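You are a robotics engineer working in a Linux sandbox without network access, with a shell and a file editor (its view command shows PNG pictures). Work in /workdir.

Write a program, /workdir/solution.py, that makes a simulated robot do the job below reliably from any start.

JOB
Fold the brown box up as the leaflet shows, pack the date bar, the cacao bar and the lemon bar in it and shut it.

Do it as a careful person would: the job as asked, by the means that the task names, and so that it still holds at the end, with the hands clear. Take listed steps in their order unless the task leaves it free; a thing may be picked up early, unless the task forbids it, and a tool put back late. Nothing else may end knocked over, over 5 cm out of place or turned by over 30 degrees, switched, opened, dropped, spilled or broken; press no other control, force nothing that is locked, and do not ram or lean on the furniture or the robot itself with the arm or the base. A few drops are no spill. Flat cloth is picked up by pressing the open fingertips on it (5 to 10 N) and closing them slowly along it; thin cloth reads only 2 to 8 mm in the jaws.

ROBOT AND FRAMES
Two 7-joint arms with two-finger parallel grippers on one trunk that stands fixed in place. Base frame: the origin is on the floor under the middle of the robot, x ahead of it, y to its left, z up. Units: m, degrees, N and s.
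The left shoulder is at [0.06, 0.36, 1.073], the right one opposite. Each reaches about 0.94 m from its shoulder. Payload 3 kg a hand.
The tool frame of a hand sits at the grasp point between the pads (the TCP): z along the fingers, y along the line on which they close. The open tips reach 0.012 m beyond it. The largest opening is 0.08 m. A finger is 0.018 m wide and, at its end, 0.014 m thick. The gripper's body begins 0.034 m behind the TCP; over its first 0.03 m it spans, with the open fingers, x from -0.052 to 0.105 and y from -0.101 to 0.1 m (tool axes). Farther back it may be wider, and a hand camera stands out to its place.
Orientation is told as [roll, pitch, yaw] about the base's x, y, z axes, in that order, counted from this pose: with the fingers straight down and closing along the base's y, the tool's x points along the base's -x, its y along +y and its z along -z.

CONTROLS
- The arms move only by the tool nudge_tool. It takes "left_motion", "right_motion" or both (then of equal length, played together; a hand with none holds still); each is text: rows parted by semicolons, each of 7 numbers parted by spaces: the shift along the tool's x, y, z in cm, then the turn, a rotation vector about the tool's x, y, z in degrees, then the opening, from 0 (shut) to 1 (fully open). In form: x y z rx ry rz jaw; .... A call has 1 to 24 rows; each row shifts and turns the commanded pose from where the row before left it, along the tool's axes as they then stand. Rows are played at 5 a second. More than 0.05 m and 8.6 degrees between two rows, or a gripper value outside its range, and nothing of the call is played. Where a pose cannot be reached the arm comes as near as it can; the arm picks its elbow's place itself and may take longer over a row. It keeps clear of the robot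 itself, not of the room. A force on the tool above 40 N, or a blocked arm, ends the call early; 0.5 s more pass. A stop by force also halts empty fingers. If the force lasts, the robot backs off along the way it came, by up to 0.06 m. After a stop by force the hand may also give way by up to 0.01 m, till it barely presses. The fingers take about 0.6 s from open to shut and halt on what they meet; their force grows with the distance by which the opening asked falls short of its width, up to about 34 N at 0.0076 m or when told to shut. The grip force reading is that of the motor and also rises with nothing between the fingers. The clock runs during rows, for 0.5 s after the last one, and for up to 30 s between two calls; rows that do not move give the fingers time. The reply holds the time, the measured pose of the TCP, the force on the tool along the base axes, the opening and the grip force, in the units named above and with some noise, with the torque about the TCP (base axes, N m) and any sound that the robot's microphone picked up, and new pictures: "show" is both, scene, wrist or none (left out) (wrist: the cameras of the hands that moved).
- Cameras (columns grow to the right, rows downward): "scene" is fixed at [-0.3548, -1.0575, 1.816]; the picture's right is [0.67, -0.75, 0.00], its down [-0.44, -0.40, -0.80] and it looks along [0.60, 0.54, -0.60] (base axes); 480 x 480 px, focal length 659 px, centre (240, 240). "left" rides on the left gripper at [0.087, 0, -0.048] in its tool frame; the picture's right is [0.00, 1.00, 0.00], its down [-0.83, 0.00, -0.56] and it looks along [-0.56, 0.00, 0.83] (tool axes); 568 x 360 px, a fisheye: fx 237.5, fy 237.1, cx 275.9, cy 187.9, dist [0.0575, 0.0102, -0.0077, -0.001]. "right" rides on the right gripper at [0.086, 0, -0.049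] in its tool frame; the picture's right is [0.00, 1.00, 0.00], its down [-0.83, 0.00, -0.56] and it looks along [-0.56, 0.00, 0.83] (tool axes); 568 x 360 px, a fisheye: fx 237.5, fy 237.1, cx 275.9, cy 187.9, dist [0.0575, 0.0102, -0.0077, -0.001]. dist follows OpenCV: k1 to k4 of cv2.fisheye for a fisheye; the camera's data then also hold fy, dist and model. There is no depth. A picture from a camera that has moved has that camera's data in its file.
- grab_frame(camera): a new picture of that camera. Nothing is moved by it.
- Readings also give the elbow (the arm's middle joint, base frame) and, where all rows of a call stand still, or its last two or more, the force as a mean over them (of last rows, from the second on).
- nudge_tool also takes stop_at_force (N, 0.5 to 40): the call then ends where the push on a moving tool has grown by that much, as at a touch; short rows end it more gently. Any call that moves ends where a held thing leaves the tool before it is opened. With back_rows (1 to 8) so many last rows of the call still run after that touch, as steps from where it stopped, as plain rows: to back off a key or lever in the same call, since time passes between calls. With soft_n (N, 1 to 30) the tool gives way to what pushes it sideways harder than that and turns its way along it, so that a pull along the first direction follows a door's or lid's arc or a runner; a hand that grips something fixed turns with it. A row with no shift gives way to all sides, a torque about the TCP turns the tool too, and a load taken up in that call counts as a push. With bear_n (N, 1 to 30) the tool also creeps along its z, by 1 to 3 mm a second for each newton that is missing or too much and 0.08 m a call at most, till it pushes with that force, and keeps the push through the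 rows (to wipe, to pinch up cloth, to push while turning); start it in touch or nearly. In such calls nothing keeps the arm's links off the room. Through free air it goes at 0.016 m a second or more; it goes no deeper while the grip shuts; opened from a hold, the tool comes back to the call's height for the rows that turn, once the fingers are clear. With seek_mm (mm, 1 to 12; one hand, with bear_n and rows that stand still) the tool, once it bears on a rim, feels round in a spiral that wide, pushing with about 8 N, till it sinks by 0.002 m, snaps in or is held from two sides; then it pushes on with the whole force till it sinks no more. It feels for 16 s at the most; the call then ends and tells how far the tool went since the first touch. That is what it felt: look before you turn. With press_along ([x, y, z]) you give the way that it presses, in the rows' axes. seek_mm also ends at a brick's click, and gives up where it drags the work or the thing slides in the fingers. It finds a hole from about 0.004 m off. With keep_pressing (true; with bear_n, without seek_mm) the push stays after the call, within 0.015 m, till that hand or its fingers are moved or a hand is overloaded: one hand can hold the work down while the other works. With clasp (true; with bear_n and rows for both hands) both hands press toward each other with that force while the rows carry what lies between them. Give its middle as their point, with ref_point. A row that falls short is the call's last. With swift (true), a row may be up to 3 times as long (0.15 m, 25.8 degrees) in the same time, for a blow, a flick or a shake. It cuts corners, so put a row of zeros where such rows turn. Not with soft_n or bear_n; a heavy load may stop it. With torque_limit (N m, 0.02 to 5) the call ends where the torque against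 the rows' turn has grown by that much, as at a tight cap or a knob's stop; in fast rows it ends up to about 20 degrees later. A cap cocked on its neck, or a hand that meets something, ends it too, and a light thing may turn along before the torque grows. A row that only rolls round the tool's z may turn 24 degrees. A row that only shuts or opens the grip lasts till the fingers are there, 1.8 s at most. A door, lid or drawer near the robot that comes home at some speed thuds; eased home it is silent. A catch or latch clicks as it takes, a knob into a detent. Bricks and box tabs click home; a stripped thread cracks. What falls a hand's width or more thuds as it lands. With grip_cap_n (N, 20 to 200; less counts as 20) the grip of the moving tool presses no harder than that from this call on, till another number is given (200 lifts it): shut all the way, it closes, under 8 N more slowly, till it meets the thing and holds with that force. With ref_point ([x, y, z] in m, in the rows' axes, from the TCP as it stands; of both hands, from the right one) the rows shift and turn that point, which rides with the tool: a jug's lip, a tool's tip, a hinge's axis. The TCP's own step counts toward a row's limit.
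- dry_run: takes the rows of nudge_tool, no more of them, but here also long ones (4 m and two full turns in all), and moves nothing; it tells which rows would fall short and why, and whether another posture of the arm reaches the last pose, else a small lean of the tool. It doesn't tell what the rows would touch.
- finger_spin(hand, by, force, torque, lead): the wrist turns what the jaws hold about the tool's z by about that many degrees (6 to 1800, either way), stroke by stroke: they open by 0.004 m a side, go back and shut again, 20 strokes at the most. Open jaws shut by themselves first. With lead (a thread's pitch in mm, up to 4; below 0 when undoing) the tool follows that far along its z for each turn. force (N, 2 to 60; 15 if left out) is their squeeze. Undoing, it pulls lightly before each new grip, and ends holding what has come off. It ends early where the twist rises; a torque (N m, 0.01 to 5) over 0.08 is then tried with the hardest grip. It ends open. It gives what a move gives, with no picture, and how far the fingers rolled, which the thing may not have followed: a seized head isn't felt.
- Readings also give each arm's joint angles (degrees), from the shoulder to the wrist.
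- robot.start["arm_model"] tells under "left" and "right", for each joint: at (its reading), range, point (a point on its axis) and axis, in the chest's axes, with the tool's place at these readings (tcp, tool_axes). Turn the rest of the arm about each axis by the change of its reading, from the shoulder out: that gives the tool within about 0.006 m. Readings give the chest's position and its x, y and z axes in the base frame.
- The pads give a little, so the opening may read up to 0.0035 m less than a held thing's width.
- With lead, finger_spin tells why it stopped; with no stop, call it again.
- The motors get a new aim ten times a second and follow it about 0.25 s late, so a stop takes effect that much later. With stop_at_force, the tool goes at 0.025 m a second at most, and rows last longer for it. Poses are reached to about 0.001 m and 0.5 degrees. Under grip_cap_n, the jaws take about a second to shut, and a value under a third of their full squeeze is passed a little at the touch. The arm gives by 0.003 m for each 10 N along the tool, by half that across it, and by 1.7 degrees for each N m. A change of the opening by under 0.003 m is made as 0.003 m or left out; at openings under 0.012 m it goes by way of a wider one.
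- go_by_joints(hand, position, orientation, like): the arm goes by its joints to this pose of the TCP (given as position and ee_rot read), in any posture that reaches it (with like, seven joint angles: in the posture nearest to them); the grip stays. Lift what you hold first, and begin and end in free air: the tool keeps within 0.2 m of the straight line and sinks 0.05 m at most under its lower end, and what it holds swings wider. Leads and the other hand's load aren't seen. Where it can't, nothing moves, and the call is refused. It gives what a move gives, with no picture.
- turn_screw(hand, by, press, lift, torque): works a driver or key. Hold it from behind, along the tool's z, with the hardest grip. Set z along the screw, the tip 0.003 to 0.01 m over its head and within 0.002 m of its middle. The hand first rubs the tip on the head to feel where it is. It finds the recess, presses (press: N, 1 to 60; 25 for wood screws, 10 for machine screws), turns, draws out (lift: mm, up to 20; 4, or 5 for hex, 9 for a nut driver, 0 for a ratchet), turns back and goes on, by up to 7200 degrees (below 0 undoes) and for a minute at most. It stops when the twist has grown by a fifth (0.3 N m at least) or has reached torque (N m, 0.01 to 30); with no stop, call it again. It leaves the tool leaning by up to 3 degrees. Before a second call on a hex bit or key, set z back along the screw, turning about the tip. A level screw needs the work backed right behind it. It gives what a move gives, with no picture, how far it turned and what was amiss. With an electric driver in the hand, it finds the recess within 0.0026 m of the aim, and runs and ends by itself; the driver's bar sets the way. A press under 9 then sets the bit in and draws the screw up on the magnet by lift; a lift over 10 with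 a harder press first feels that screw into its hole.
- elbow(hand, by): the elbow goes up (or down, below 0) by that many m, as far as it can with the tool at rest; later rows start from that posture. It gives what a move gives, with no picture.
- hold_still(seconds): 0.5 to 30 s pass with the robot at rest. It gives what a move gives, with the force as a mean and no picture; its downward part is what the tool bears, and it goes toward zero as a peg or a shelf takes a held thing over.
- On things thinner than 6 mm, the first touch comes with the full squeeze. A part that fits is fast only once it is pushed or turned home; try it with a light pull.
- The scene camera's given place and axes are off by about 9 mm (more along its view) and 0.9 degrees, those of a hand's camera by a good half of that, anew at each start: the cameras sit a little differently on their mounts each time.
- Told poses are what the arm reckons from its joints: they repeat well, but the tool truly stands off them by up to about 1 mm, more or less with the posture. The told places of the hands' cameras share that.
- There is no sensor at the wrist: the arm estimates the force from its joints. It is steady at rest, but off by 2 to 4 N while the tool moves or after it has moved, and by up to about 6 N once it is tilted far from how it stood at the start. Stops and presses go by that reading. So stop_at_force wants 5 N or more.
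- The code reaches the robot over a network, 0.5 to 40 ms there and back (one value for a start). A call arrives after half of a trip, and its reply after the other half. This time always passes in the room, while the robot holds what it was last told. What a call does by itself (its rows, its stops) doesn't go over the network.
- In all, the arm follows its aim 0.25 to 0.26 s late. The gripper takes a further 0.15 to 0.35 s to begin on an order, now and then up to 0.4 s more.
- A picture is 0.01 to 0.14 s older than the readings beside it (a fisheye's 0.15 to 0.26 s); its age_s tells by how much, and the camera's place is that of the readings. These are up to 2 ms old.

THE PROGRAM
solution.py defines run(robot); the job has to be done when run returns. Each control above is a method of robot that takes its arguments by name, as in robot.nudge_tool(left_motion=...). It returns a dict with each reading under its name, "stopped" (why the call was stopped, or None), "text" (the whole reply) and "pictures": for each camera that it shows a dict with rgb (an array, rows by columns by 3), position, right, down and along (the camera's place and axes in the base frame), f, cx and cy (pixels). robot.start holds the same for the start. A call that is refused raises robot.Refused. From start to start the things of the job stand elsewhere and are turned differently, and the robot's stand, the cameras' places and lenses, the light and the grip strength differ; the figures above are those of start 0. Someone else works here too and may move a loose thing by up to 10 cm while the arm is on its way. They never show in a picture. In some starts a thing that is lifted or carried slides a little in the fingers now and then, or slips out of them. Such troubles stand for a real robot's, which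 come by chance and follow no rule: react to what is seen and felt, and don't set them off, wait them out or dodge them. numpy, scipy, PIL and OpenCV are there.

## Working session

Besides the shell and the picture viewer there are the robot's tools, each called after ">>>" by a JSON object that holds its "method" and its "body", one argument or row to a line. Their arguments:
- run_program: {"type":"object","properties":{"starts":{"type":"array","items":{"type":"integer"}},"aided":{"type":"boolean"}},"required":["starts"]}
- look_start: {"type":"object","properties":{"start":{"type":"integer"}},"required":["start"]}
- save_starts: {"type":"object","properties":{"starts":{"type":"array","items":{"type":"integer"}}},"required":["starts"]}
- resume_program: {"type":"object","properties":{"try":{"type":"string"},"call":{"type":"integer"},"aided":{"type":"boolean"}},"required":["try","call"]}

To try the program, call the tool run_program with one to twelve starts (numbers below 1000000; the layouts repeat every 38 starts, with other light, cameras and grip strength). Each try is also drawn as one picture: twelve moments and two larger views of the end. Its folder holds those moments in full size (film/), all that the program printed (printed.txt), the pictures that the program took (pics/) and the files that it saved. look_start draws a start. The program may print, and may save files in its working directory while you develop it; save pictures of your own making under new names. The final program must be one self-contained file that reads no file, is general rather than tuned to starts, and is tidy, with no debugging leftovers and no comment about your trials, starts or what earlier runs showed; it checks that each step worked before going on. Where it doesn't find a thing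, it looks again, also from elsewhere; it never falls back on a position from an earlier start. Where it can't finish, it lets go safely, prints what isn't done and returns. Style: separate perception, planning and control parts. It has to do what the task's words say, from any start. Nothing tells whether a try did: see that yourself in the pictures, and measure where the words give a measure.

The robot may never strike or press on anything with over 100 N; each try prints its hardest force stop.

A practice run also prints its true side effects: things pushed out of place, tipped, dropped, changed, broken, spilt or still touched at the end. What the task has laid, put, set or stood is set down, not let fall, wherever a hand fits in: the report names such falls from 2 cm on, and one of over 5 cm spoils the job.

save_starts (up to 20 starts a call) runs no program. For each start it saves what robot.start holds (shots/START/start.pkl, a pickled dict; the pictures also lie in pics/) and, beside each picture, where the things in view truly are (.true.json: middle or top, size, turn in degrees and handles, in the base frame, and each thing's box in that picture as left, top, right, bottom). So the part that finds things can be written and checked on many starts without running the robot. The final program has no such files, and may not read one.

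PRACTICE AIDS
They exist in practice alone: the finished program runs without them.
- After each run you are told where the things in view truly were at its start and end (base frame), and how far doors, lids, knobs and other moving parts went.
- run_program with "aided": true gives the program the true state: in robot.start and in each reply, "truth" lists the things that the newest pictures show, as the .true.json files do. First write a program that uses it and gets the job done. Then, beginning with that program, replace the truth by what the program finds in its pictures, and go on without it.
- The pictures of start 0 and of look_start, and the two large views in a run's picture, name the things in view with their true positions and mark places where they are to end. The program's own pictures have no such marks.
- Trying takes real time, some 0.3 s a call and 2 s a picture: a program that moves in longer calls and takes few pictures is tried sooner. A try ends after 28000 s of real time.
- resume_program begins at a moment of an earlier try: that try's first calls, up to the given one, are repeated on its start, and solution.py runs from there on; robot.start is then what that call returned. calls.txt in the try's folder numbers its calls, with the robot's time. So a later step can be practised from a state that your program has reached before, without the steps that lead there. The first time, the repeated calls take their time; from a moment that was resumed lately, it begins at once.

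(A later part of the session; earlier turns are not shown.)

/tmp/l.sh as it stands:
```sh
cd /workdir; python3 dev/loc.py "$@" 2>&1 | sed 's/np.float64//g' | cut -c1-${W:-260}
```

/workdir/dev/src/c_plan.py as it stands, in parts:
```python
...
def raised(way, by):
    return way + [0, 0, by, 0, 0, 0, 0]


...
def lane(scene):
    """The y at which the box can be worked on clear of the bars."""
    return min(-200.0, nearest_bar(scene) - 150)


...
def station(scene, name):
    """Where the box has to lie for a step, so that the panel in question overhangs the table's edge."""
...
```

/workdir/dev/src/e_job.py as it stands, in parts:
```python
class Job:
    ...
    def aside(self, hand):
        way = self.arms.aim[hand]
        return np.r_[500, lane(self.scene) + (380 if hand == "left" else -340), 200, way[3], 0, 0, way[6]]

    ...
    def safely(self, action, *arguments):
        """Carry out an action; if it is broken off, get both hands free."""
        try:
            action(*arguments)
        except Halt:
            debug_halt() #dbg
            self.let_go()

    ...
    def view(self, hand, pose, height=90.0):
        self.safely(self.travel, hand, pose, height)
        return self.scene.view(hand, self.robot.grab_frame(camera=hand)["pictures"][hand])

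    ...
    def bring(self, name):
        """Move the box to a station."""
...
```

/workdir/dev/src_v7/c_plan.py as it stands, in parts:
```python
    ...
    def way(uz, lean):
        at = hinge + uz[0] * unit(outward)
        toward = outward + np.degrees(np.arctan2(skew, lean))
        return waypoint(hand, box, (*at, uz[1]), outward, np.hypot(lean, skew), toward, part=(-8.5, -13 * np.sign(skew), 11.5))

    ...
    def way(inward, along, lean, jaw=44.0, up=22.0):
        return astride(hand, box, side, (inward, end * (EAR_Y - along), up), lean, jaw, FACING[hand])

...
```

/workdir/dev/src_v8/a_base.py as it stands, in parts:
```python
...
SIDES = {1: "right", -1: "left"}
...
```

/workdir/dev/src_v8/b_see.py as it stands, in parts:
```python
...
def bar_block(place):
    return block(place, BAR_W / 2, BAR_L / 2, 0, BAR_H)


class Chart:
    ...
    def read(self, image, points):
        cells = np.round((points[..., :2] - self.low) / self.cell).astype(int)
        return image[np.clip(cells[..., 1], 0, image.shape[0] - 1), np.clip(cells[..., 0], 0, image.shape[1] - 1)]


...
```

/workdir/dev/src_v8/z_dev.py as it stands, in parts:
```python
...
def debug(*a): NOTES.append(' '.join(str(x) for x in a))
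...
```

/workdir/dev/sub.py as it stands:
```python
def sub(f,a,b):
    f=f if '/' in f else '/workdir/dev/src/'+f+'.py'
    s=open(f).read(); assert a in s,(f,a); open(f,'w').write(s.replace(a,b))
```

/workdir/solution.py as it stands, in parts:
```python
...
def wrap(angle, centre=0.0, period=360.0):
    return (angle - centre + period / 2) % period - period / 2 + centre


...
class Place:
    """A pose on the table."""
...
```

View /workdir/dev/v/f.png

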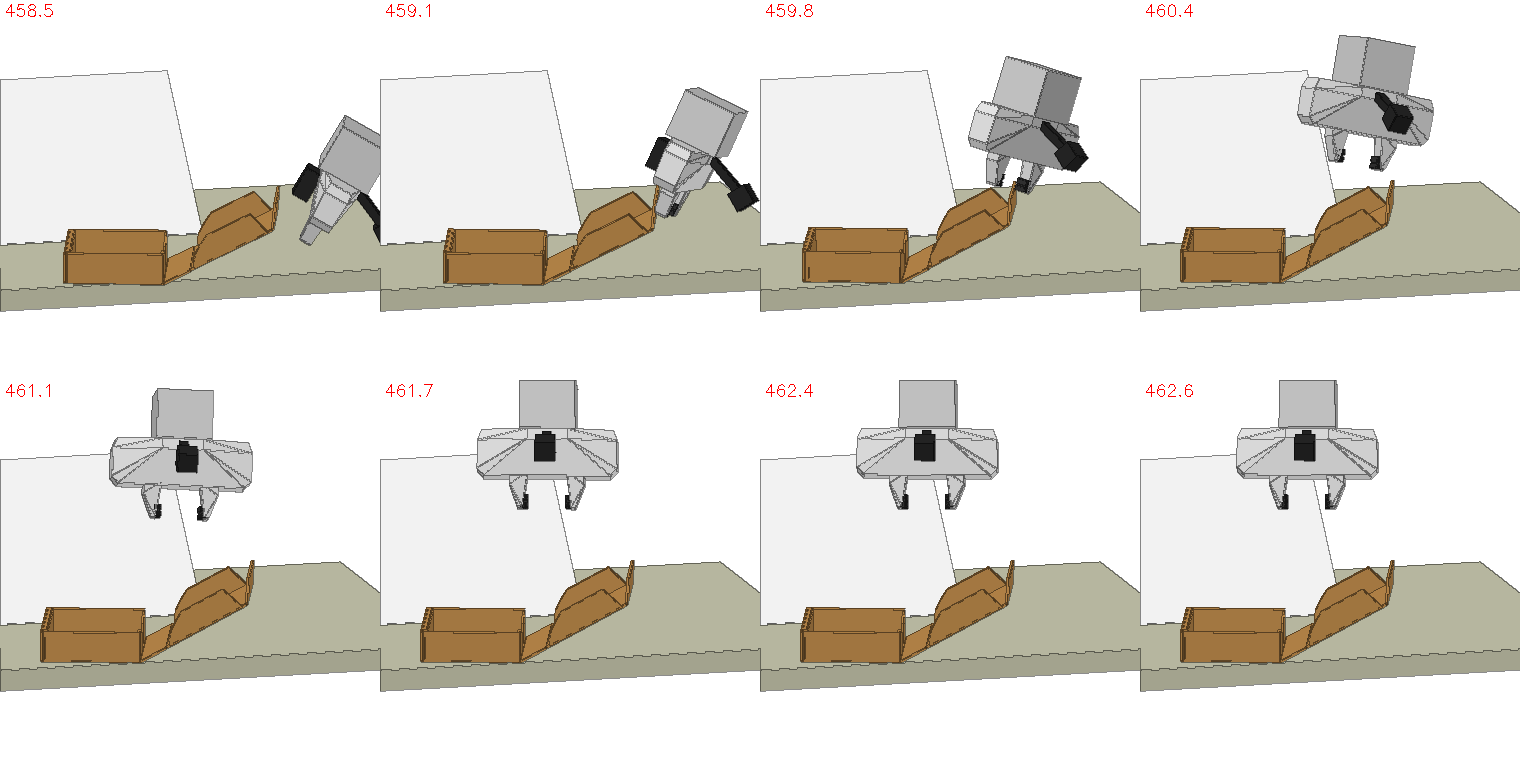

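```bash
cd /workdir/dev; cat > /tmp/p.py <<'EOF'
import sys; sys.path.insert(0,'/workdir/dev')
from sub import sub
sub('e_job','''        return np.r_[500, lane(self.scene) + (380 if hand == "left" else -340), 200, way[3], 0, 0, way[6]]''','''        return np.r_[500, lane(self.scene) + (380 if hand == "left" else -340), ALOFT, way[3], 0, 0, way[6]]''')
sub('e_job','''            self.safely(self.travel, hand, self.aside(hand))''','''            self.safely(self.travel, hand, self.aside(hand), ALOFT)''')
sub('e_job','''    def view(self, hand, pose, height=90.0):
        self.safely(self.travel, hand, pose, height)''','''    def view(self, hand, pose):
        self.safely(self.travel, hand, pose, ALOFT)''')
sub('e_job','''self.view("left", pose, 190)''','''self.view("left", pose)''')
sub('e_job','''self.view("left", hover, 190)''','''self.view("left", hover)''')
sub('e_job','''raised(start, 40), 190)''','''raised(start, 40), ALOFT)''')
sub('c_plan','''PRESS = 9.0
''','''PRESS = 9.0
ALOFT = 195.0
''')
sub('c_plan','BAR_H - 2.5), facing','BAR_H - 3), facing')
EOF
python3 /tmp/p.py; cd /workdir; export OMP_NUM_THREADS=1; W=230 bash /tmp/l.sh 1 7 9 "verb=1,v=1" > /tmp/o1.txt; sed -n '/== 8/,$p' /tmp/o1.txt | grep -v "^ *\. " | sed "s/'[a-z_]*ear|wall_top': [0-9.]*,\? \?//g" | cut -c1-210
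```

```text
== 8 packing the bars t 464.0
    BARS d(613.5, 155.0, 143.0 deg)e(0.5 1.0 0) c(695.5, 129.0, 174.5 deg)e(0.5 0.0 0) l(809.5, 140.5, 88.5 deg)e(1.5 -0.5 2)
    BARS d(613.5, 154.0, 143.0 deg)e(0.5 0.0 0) c(695.5, 129.0, 174.5 deg)e(0.5 0.0 0) l(809.5, 140.5, 88.5 deg)e(1.5 -0.5 2)
picked    t 485.0 | l e(-0.4 0.2 -0.4) F(0.1 0.3 0.5) w34.0 g25 | r e(-0.1 -0.2 0.0) F(-0.2 1.6 0.0) w56.0 g0
         {'date|left_pad1_1': 11.5, 'date|left_pad1_2': 13.4, 'date|left_pad-1_1': 15.6, 'date|left_pad-1_2': 9.4}
over      t 494.6 | l e(-0.3 0.3 -0.8) F(1.2 0.7 -0.6) w34.0 g25 | r e(-0.1 -0.2 0.0) F(-0.4 2.1 0.0) w56.0 g0
         {'date|left_pad1_1': 14.0, 'date|left_pad1_2': 11.0, 'date|left_pad-1_1': 12.9, 'date|left_pad-1_2': 12.0}
placed    t 499.4 | l e(-0.5 0.2 -0.7) F(0.3 0.2 -0.5) w40.0 g0 | r e(-0.1 -0.2 0.0) F(-0.0 1.4 -0.0) w56.0 g0
         {'base|date': 0.5, }
shoved    t 506.8 | l e(0.5 -0.0 0.7) F(1.0 -0.7 0.2) w-1.6 g19 | r e(-0.1 -0.2 0.0) F(0.0 1.6 0.3) w56.0 g0
         {'base|date': 0.9, 'date|left_finger-1': 0.4}
    LOOK t 515 (597.4, -143.4, 163.5 deg) err(-0.3 0.0 0.1) f=61/57/57
    BARS d(548.5, -128.5, 163.0 deg)e(-0.1 1.8 0) c(695.5, 129.0, 174.5 deg)e(0.5 0.0 0) l(809.5, 140.5, 88.5 deg)e(1.5 -0.5 2)
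    BARS d(548.5, -128.5, 163.0 deg)e(-0.1 1.8 0) c(695.5, 129.0, 174.5 deg)e(0.5 0.0 0) l(809.5, 140.5, 88.5 deg)e(1.5 -0.5 2)
picked    t 527.5 | l e(0.3 0.0 0.2) F(-0.1 -0.4 1.7) w34.0 g25 | r e(-0.1 -0.2 0.0) F(-0.2 0.9 -0.6) w56.0 g0
         {'base|date': 0.5, 'cacao|left_pad1_1': 12.0, 'cacao|left_pad1_2': 13.0, 'cacao|left_pad-1_1': 15.2, 'cacao|left_pad-1_2': 9.8}
over      t 532.4 | l e(0.1 0.2 -0.3) F(0.9 0.8 -0.2) w34.0 g25 | r e(-0.1 -0.2 0.0) F(-0.3 0.9 -0.2) w56.0 g0
         {'base|date': 0.5, 'cacao|left_pad1_1': 14.0, 'cacao|left_pad1_2': 11.0, 'cacao|left_pad-1_1': 13.0, 'cacao|left_pad-1_2': 12.0}
placed    t 537.2 | l e(-0.0 0.1 -0.1) F(0.1 1.0 -0.3) w40.0 g0 | r e(-0.1 -0.2 0.0) F(-0.2 1.2 -0.5) w56.0 g0
         {'base|date': 0.5, 'base|cacao': 0.5, }
shoved    t 544.6 | l e(-0.2 -0.1 0.2) F(-1.0 0.6 0.1) w-1.6 g19 | r e(-0.1 -0.2 0.0) F(-0.4 0.9 -0.3) w56.0 g0
         {'base|date': 0.5, 'base|cacao': 0.8, 'cacao|left_finger1': 0.4}
    LOOK t 553 (599.0, -143.8, 163.4 deg) err(-0.0 0.0 -0.0) f=61/56/56
    BARS d(548.5, -128.5, 163.0 deg)e(-1.6 2.1 0) c(653.5, -160.0, 163.0 deg)e(1.0 1.6 -0) l(809.5, 140.5, 88.5 deg)e(1.5 -0.5 2)
pressed   t 565.3 | l e(0.6 0.1 3.2) F(-1.1 0.0 4.6) w-1.6 g19 | r e(-0.1 -0.3 0.1) F(-0.1 1.7 -0.9) w56.0 g0
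         {'base|date': 0.5, 'base|cacao': 0.5, 'left_finger1|lemon': 2.5, 'left_finger-1|lemon': 1.8}
pulled    t 566.6 | l e(1.9 0.1 3.2) F(2.6 -0.3 2.6) w-1.6 g19 | r e(-0.1 -0.3 0.1) F(0.1 1.6 -0.6) w56.0 g0
         {'base|date': 0.5, 'base|cacao': 0.5, 'left_finger1|lemon': 0.4, 'left_finger-1|lemon': 3.1}
    BARS d(548.5, -128.5, 163.0 deg)e(-1.6 2.1 0) c(653.5, -160.0, 163.0 deg)e(1.0 1.6 -0) l(803.5, 140.5, 87.0 deg)e(0.2 -0.5 0)
pressed   t 577.7 | l e(0.4 -0.2 3.2) F(-0.9 0.5 5.6) w-1.5 g19 | r e(-0.1 -0.3 0.1) F(0.0 1.5 -1.1) w56.0 g0
         {'base|date': 0.5, 'base|cacao': 0.5, 'left_finger-1|lemon': 4.3}
pulled    t 579.2 | l e(1.8 0.6 3.2) F(2.4 1.8 3.9) w-1.5 g19 | r e(-0.1 -0.3 0.1) F(-0.4 1.4 -0.5) w56.0 g0
         {'base|date': 0.5, 'base|cacao': 0.5, 'left_finger1|lemon': 3.6}
    BARS d(548.5, -128.5, 163.0 deg)e(-1.6 2.1 0) c(653.5, -160.0, 163.0 deg)e(1.0 1.6 -0) l(794.0, 137.5, 87.0 deg)e(-0.3 0.1 -0)
    BARS d(548.5, -128.5, 163.0 deg)e(-1.6 2.1 0) c(653.5, -160.0, 163.0 deg)e(1.0 1.6 -0) l(794.0, 137.5, 88.5 deg)e(-0.3 0.1 1)
picked    t 591.5 | l e(0.2 0.1 0.2) F(-0.3 -0.1 1.0) w34.2 g26 | r e(-0.1 -0.3 0.1) F(-0.1 1.4 -0.8) w56.0 g0
         {'base|date': 0.5, 'base|cacao': 0.5, 'left_pad1_1|lemon': 16.1, 'left_pad1_2|lemon': 9.4, 'left_pad-1_1|lemon': 13.8, 'left_pad-1_2|lemon': 11.6}
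over      t 599.9 | l e(0.1 0.4 -0.3) F(-0.0 0.4 -0.1) w34.0 g25 | r e(-0.1 -0.3 0.1) F(-0.3 1.7 -0.9) w56.0 g0
         {'base|date': 0.5, 'base|cacao': 0.5, 'left_pad1_1|lemon': 14.0, 'left_pad1_2|lemon': 11.0, 'left_pad-1_1|lemon': 13.0, 'left_pad-1_2|lemon': 12.0}
placed    t 604.7 | l e(0.0 0.3 -0.2) F(0.2 -0.3 -0.2) w40.0 g0 | r e(-0.1 -0.3 0.1) F(-0.4 1.4 -0.8) w56.0 g0
         {'base|date': 0.5, 'base|cacao': 0.5, 'base|lemon': 0.5, }
    LOOK t 612 (598.5, -143.7, 163.5 deg) err(-0.5 0.1 0.1) f=61/54/54 rw=89/85/85 bw=30/26/26
    BARS d(548.5, -128.5, 163.0 deg)e(3.6 0.6 -0) c(653.5, -160.0, 163.0 deg)e(1.1 1.5 -0) l(599.5, -143.5, 163.0 deg)e(0.8 2.0 -0)
   -- hand gap (9,) arm gap (147, 610.4, (6, 4), '27,11,10,125,-3,43,-66', '2,26,8,97,6,75,24') touch {} maxF 5
== 9 shutting the lid t 611.7
gripped   t 618.4 | l e(-0.2 0.2 -0.3) F(1.1 0.1 1.1) w40.0 g0 | r e(0.4 0.1 0.8) F(0.4 0.2 2.2) w3.0 g32
         {'base|date': 2.2, 'base|cacao': 0.5, 'base|lemon': 0.5, 'right_pad1_1|right_side': 14.8, 'right_pad1_2|right_side': 17.0, 'right_pad-1_1|right_side': 16.7, 'right_pad-1_2|right_side': 14.4, 
carried   t 621.7 | l e(-0.2 0.2 -0.3) F(0.9 0.2 1.3) w40.0 g0 | r e(-0.5 0.9 0.7) F(-0.9 1.2 1.8) w3.0 g32
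         {'base|date': 0.5, 'base|cacao': 0.5, 'base|lemon': 0.5, 'right_pad1_1|right_side': 15.4, 'right_pad1_2|right_side': 17.3, 'right_pad-1_1|right_side': 16.5, 'right_pad-1_2|right_side': 14.7, 
    LOOK t 628 (603.3, -324.5, 163.2 deg) err(-0.1 0.1 0.1) f=61/54/54 rw=89/84/84 lw=89/86/85 bw=30/24/24
entered   t 636.3 | l e(0.4 -0.8 6.2) F(-2.0 2.3 9.1) w-1.5 g19 | r e(-0.2 -0.2 -0.0) F(0.0 -0.7 -0.7) w56.0 g0
         {'base|date': 0.5, 'base|cacao': 0.5, 'base|lemon': 0.5, 'left_finger-1|wall_top': 8.0}
lifted    t 642.9 | l e(0.7 -1.0 6.2) F(-1.0 0.6 8.4) w-1.5 g19 | r e(0.3 -0.9 1.3) F(0.7 -1.4 2.3) w56.0 g0
         {'base|date': 0.5, 'base|cacao': 0.5, 'base|lemon': 0.5, 'back_wall|right_back_ear': 0.6, 'back_wall|left_back_ear': 0.6, 'left_finger-1|wall_top': 10.0, 'l
lowered   t 647.7 | l e(0.1 -0.1 0.1) F(0.7 0.3 -1.0) w-1.6 g19 | r e(0.5 -1.3 3.8) F(-0.4 -2.4 6.7) w56.2 g2
         {'base|date': 0.5, 'base|cacao': 0.5, 'base|lemon': 0.5, 'right_lid_wing|right_side': 0.4, 'back_wall|right_back_ear': 1.0, 'left_lid_wing|left_side': 0.4, 
met       t 649.4 | l e(1.6 1.1 1.3) F(1.7 2.8 2.3) w-1.6 g19 | r e(0.3 -1.5 2.4) F(-0.1 -2.4 4.4) w56.1 g1
         {'base|date': 0.5, 'base|cacao': 0.5, 'base|lemon': 0.5, 'right_lid_wing|right_side': 0.4, 'left_lid_wing|left_side': 0.4, 'back_wall|right_pad-1_1': 2.5, '
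tucked    t 650.7 | l e(2.2 2.8 0.2) F(1.4 6.7 0.6) w-1.6 g19 | r e(-0.3 -3.3 1.6) F(-1.3 -5.7 3.2) w56.0 g0
         {'base|date': 0.5, 'base|cacao': 0.5, 'base|lemon': 0.5, 'right_lid_wing|right_side': 0.4, 'left_lid_wing|left_side': 0.4, 'back_wall|right_pad-1_1': 1.2, '
in        t 652.0 | l e(0.7 0.8 -0.5) F(-0.1 1.3 -1.0) w-1.6 g19 | r e(0.2 -2.0 4.5) F(-1.4 -3.9 8.0) w56.0 g0
         {'base|date': 0.5, 'base|cacao': 0.5, 'base|lemon': 0.5, 'right_lid_wing|right_side': 0.6, 'front_wall|right_front_ear': 0.3, 'left_lid_wing|left_side': 0.6, 'front_wall|left_front_ear': 0
away      t 653.5 | l e(-0.0 -0.2 0.1) F(0.2 -0.4 -1.3) w-1.6 g19 | r e(0.3 -1.5 3.1) F(-0.5 -3.3 5.7) w56.0 g0
         {'base|date': 0.5, 'base|cacao': 0.5, 'base|lemon': 0.5, 'right_lid_wing|right_side': 0.6, 'lid|right_back_ear': 2.2, 'left_lid_wing|left_side': 0.6, 'left_
pressed   t 654.2 | l e(0.1 -0.1 0.2) F(0.1 -0.5 -1.4) w-1.6 g19 | r e(0.2 -1.7 3.5) F(-1.2 -3.1 6.2) w56.0 g0
         {'base|date': 0.5, 'base|cacao': 0.5, 'base|lemon': 0.5, 'right_lid_wing|right_side': 0.8, 'inner_wall|right_front_ear': 1.0, 'lid|right_back_ear': 3.6, 'left_lid_wing|left_side': 0.8, 'inner_wall|left
pressed   t 654.9 | l e(0.1 -0.1 0.2) F(0.2 -0.5 -1.2) w-1.6 g19 | r e(0.2 -1.4 3.2) F(-0.4 -2.4 5.3) w56.0 g0
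         {'base|date': 0.5, 'base|cacao': 0.5, 'base|lemon': 0.5, 'right_lid_wing|right_side': 0.9, 'inner_wall|right_front_ear': 0.5, 'lid|right_back_ear': 3.5, 'left_lid_wing|left_side': 0.9, 'inner_wall|left
pressed   t 655.6 | l e(0.1 -0.1 0.2) F(0.0 -0.8 -1.2) w-1.6 g19 | r e(0.3 -1.4 3.6) F(-0.2 -3.2 6.3) w56.0 g0
         {'base|date': 0.5, 'base|cacao': 0.5, 'base|lemon': 0.5, 'right_lid_wing|right_side': 0.7, 'inner_wall|right_front_ear': 0.9, 'lid|right_back_ear': 6.7, 'left_lid_wing|left_side': 0.7, 'inner_wall|left
done      t 658.3 | l e(0.1 -0.1 0.2) F(-0.0 -0.8 -1.2) w-1.6 g19 | r e(-0.4 -0.2 -0.1) F(0.1 0.2 -0.3) w56.0 g0
         {'base|date': 0.5, 'base|cacao': 0.5, 'base|lemon': 0.5, 'right_lid_wing|right_side': 0.5, 'inner_wall|right_front_ear': 0.6, 'lid|right_back_ear': 3.3, 'left_lid_wing|left_side': 0.5, 'inner_wall|left
    LOOK t 664 (603.7, -323.6, 163.0 deg) err(-0.0 0.1 -0.0)
   -- hand gap (26, 651.4, 'left_block', 'right_body') arm gap (51, 614.4, (6, 6), '27,11,10,125,-3,43,-66', '7,9,18,134,-5,35,-42') touch {} maxF 9
sim t 664 real 63 {'rs': 90, 'ls': 90, 'rfe': 90, 'lfe': 90, 'rbe': 90, 'lbe': 90, 'fw': 90, 'wt': 90, 'iw': 90, 'bw': 90, 'l': 91, 'rw': 88, 'lw': 88, 'f': 87}
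```

```bash
cd /workdir/dev; cat > /tmp/p.py <<'EOF'
import sys; sys.path.insert(0,'/workdir/dev')
from sub import sub
sub('c_plan','''    """How far to the right the bars reach that lie nearer than `up_to`."""
    corners = [bar_block(bar) for bar in scene.bars.values()]''','''    """How far to the right the unpacked bars reach that lie nearer than `up_to`."""
    corners = [bar_block(bar) for name, bar in scene.bars.items() if name not in scene.packed]''')
sub('b_see','''        self.bars = {}
''','''        self.bars = {}
        self.packed = []
''')
sub('e_job','''    def bring(self, name):
        """Move the box to a station."""''','''    def bring(self, name, slack=8.0):
        """Move the box to a station, unless it lies within `slack` of it."""''')
sub('e_job','''        for attempt in range(5):
            standing = [side for side, wall in SIDES.items() if scene.bends.get(wall + " side", 0) > 50]
            box, slack = scene.box, (8 if standing else 12) + 2 * attempt
            goal = Place(*goal.xy, wrap(goal.yaw, box.yaw))
            if np.linalg.norm(goal.xy - box.xy) < slack and abs(goal.yaw - box.yaw) < slack - 3:
                return
''','''        standing = [side for side, wall in SIDES.items() if scene.bends.get(wall + " side", 0) > 50]
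        for limit in slack + np.arange(0, 10, 2) + 4 * (not standing):
            box = scene.box
            goal = Place(*goal.xy, wrap(goal.yaw, box.yaw))
            if np.linalg.norm(goal.xy - box.xy) < limit and abs(goal.yaw - box.yaw) < min(limit - 3, 12):
                return
''')
sub('e_job','(inward, 10, 20), 0, 56, facing)','(inward, 10, 36 if self.scene.packed else 20), 0, 56, facing)')
sub('e_job','''                if x is not None and (x * side > 47 if side else abs(x) < 16):
                    break
''','''                if x is not None and (x * side > 47 if side else abs(x) < 16):
                    scene.packed.append(name)
                    break
''')
sub('e_job','''            self.bring("pack")
            self.safely(self.close_lid)''','''            self.bring("pack", 40)
            self.safely(self.close_lid)''')
sub('e_job','''        goal = station(scene, name)
''','''        goal = station(scene, name)
        debug("GOAL", name, goal) #dbg
''')
EOF
python3 /tmp/p.py; cd /workdir; python3 dev/loc.py build 0 99 1; python3 -c "import ast;ast.parse(open('solution.py').read())"
```

```text
(no output)
```

```bash
cd /workdir; sed -i 's/self.bring("pack", 40)/self.bring("pack", 50)/' dev/src/e_job.py; python3 dev/loc.py build 0 99 1
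```

```text
(no output)
```

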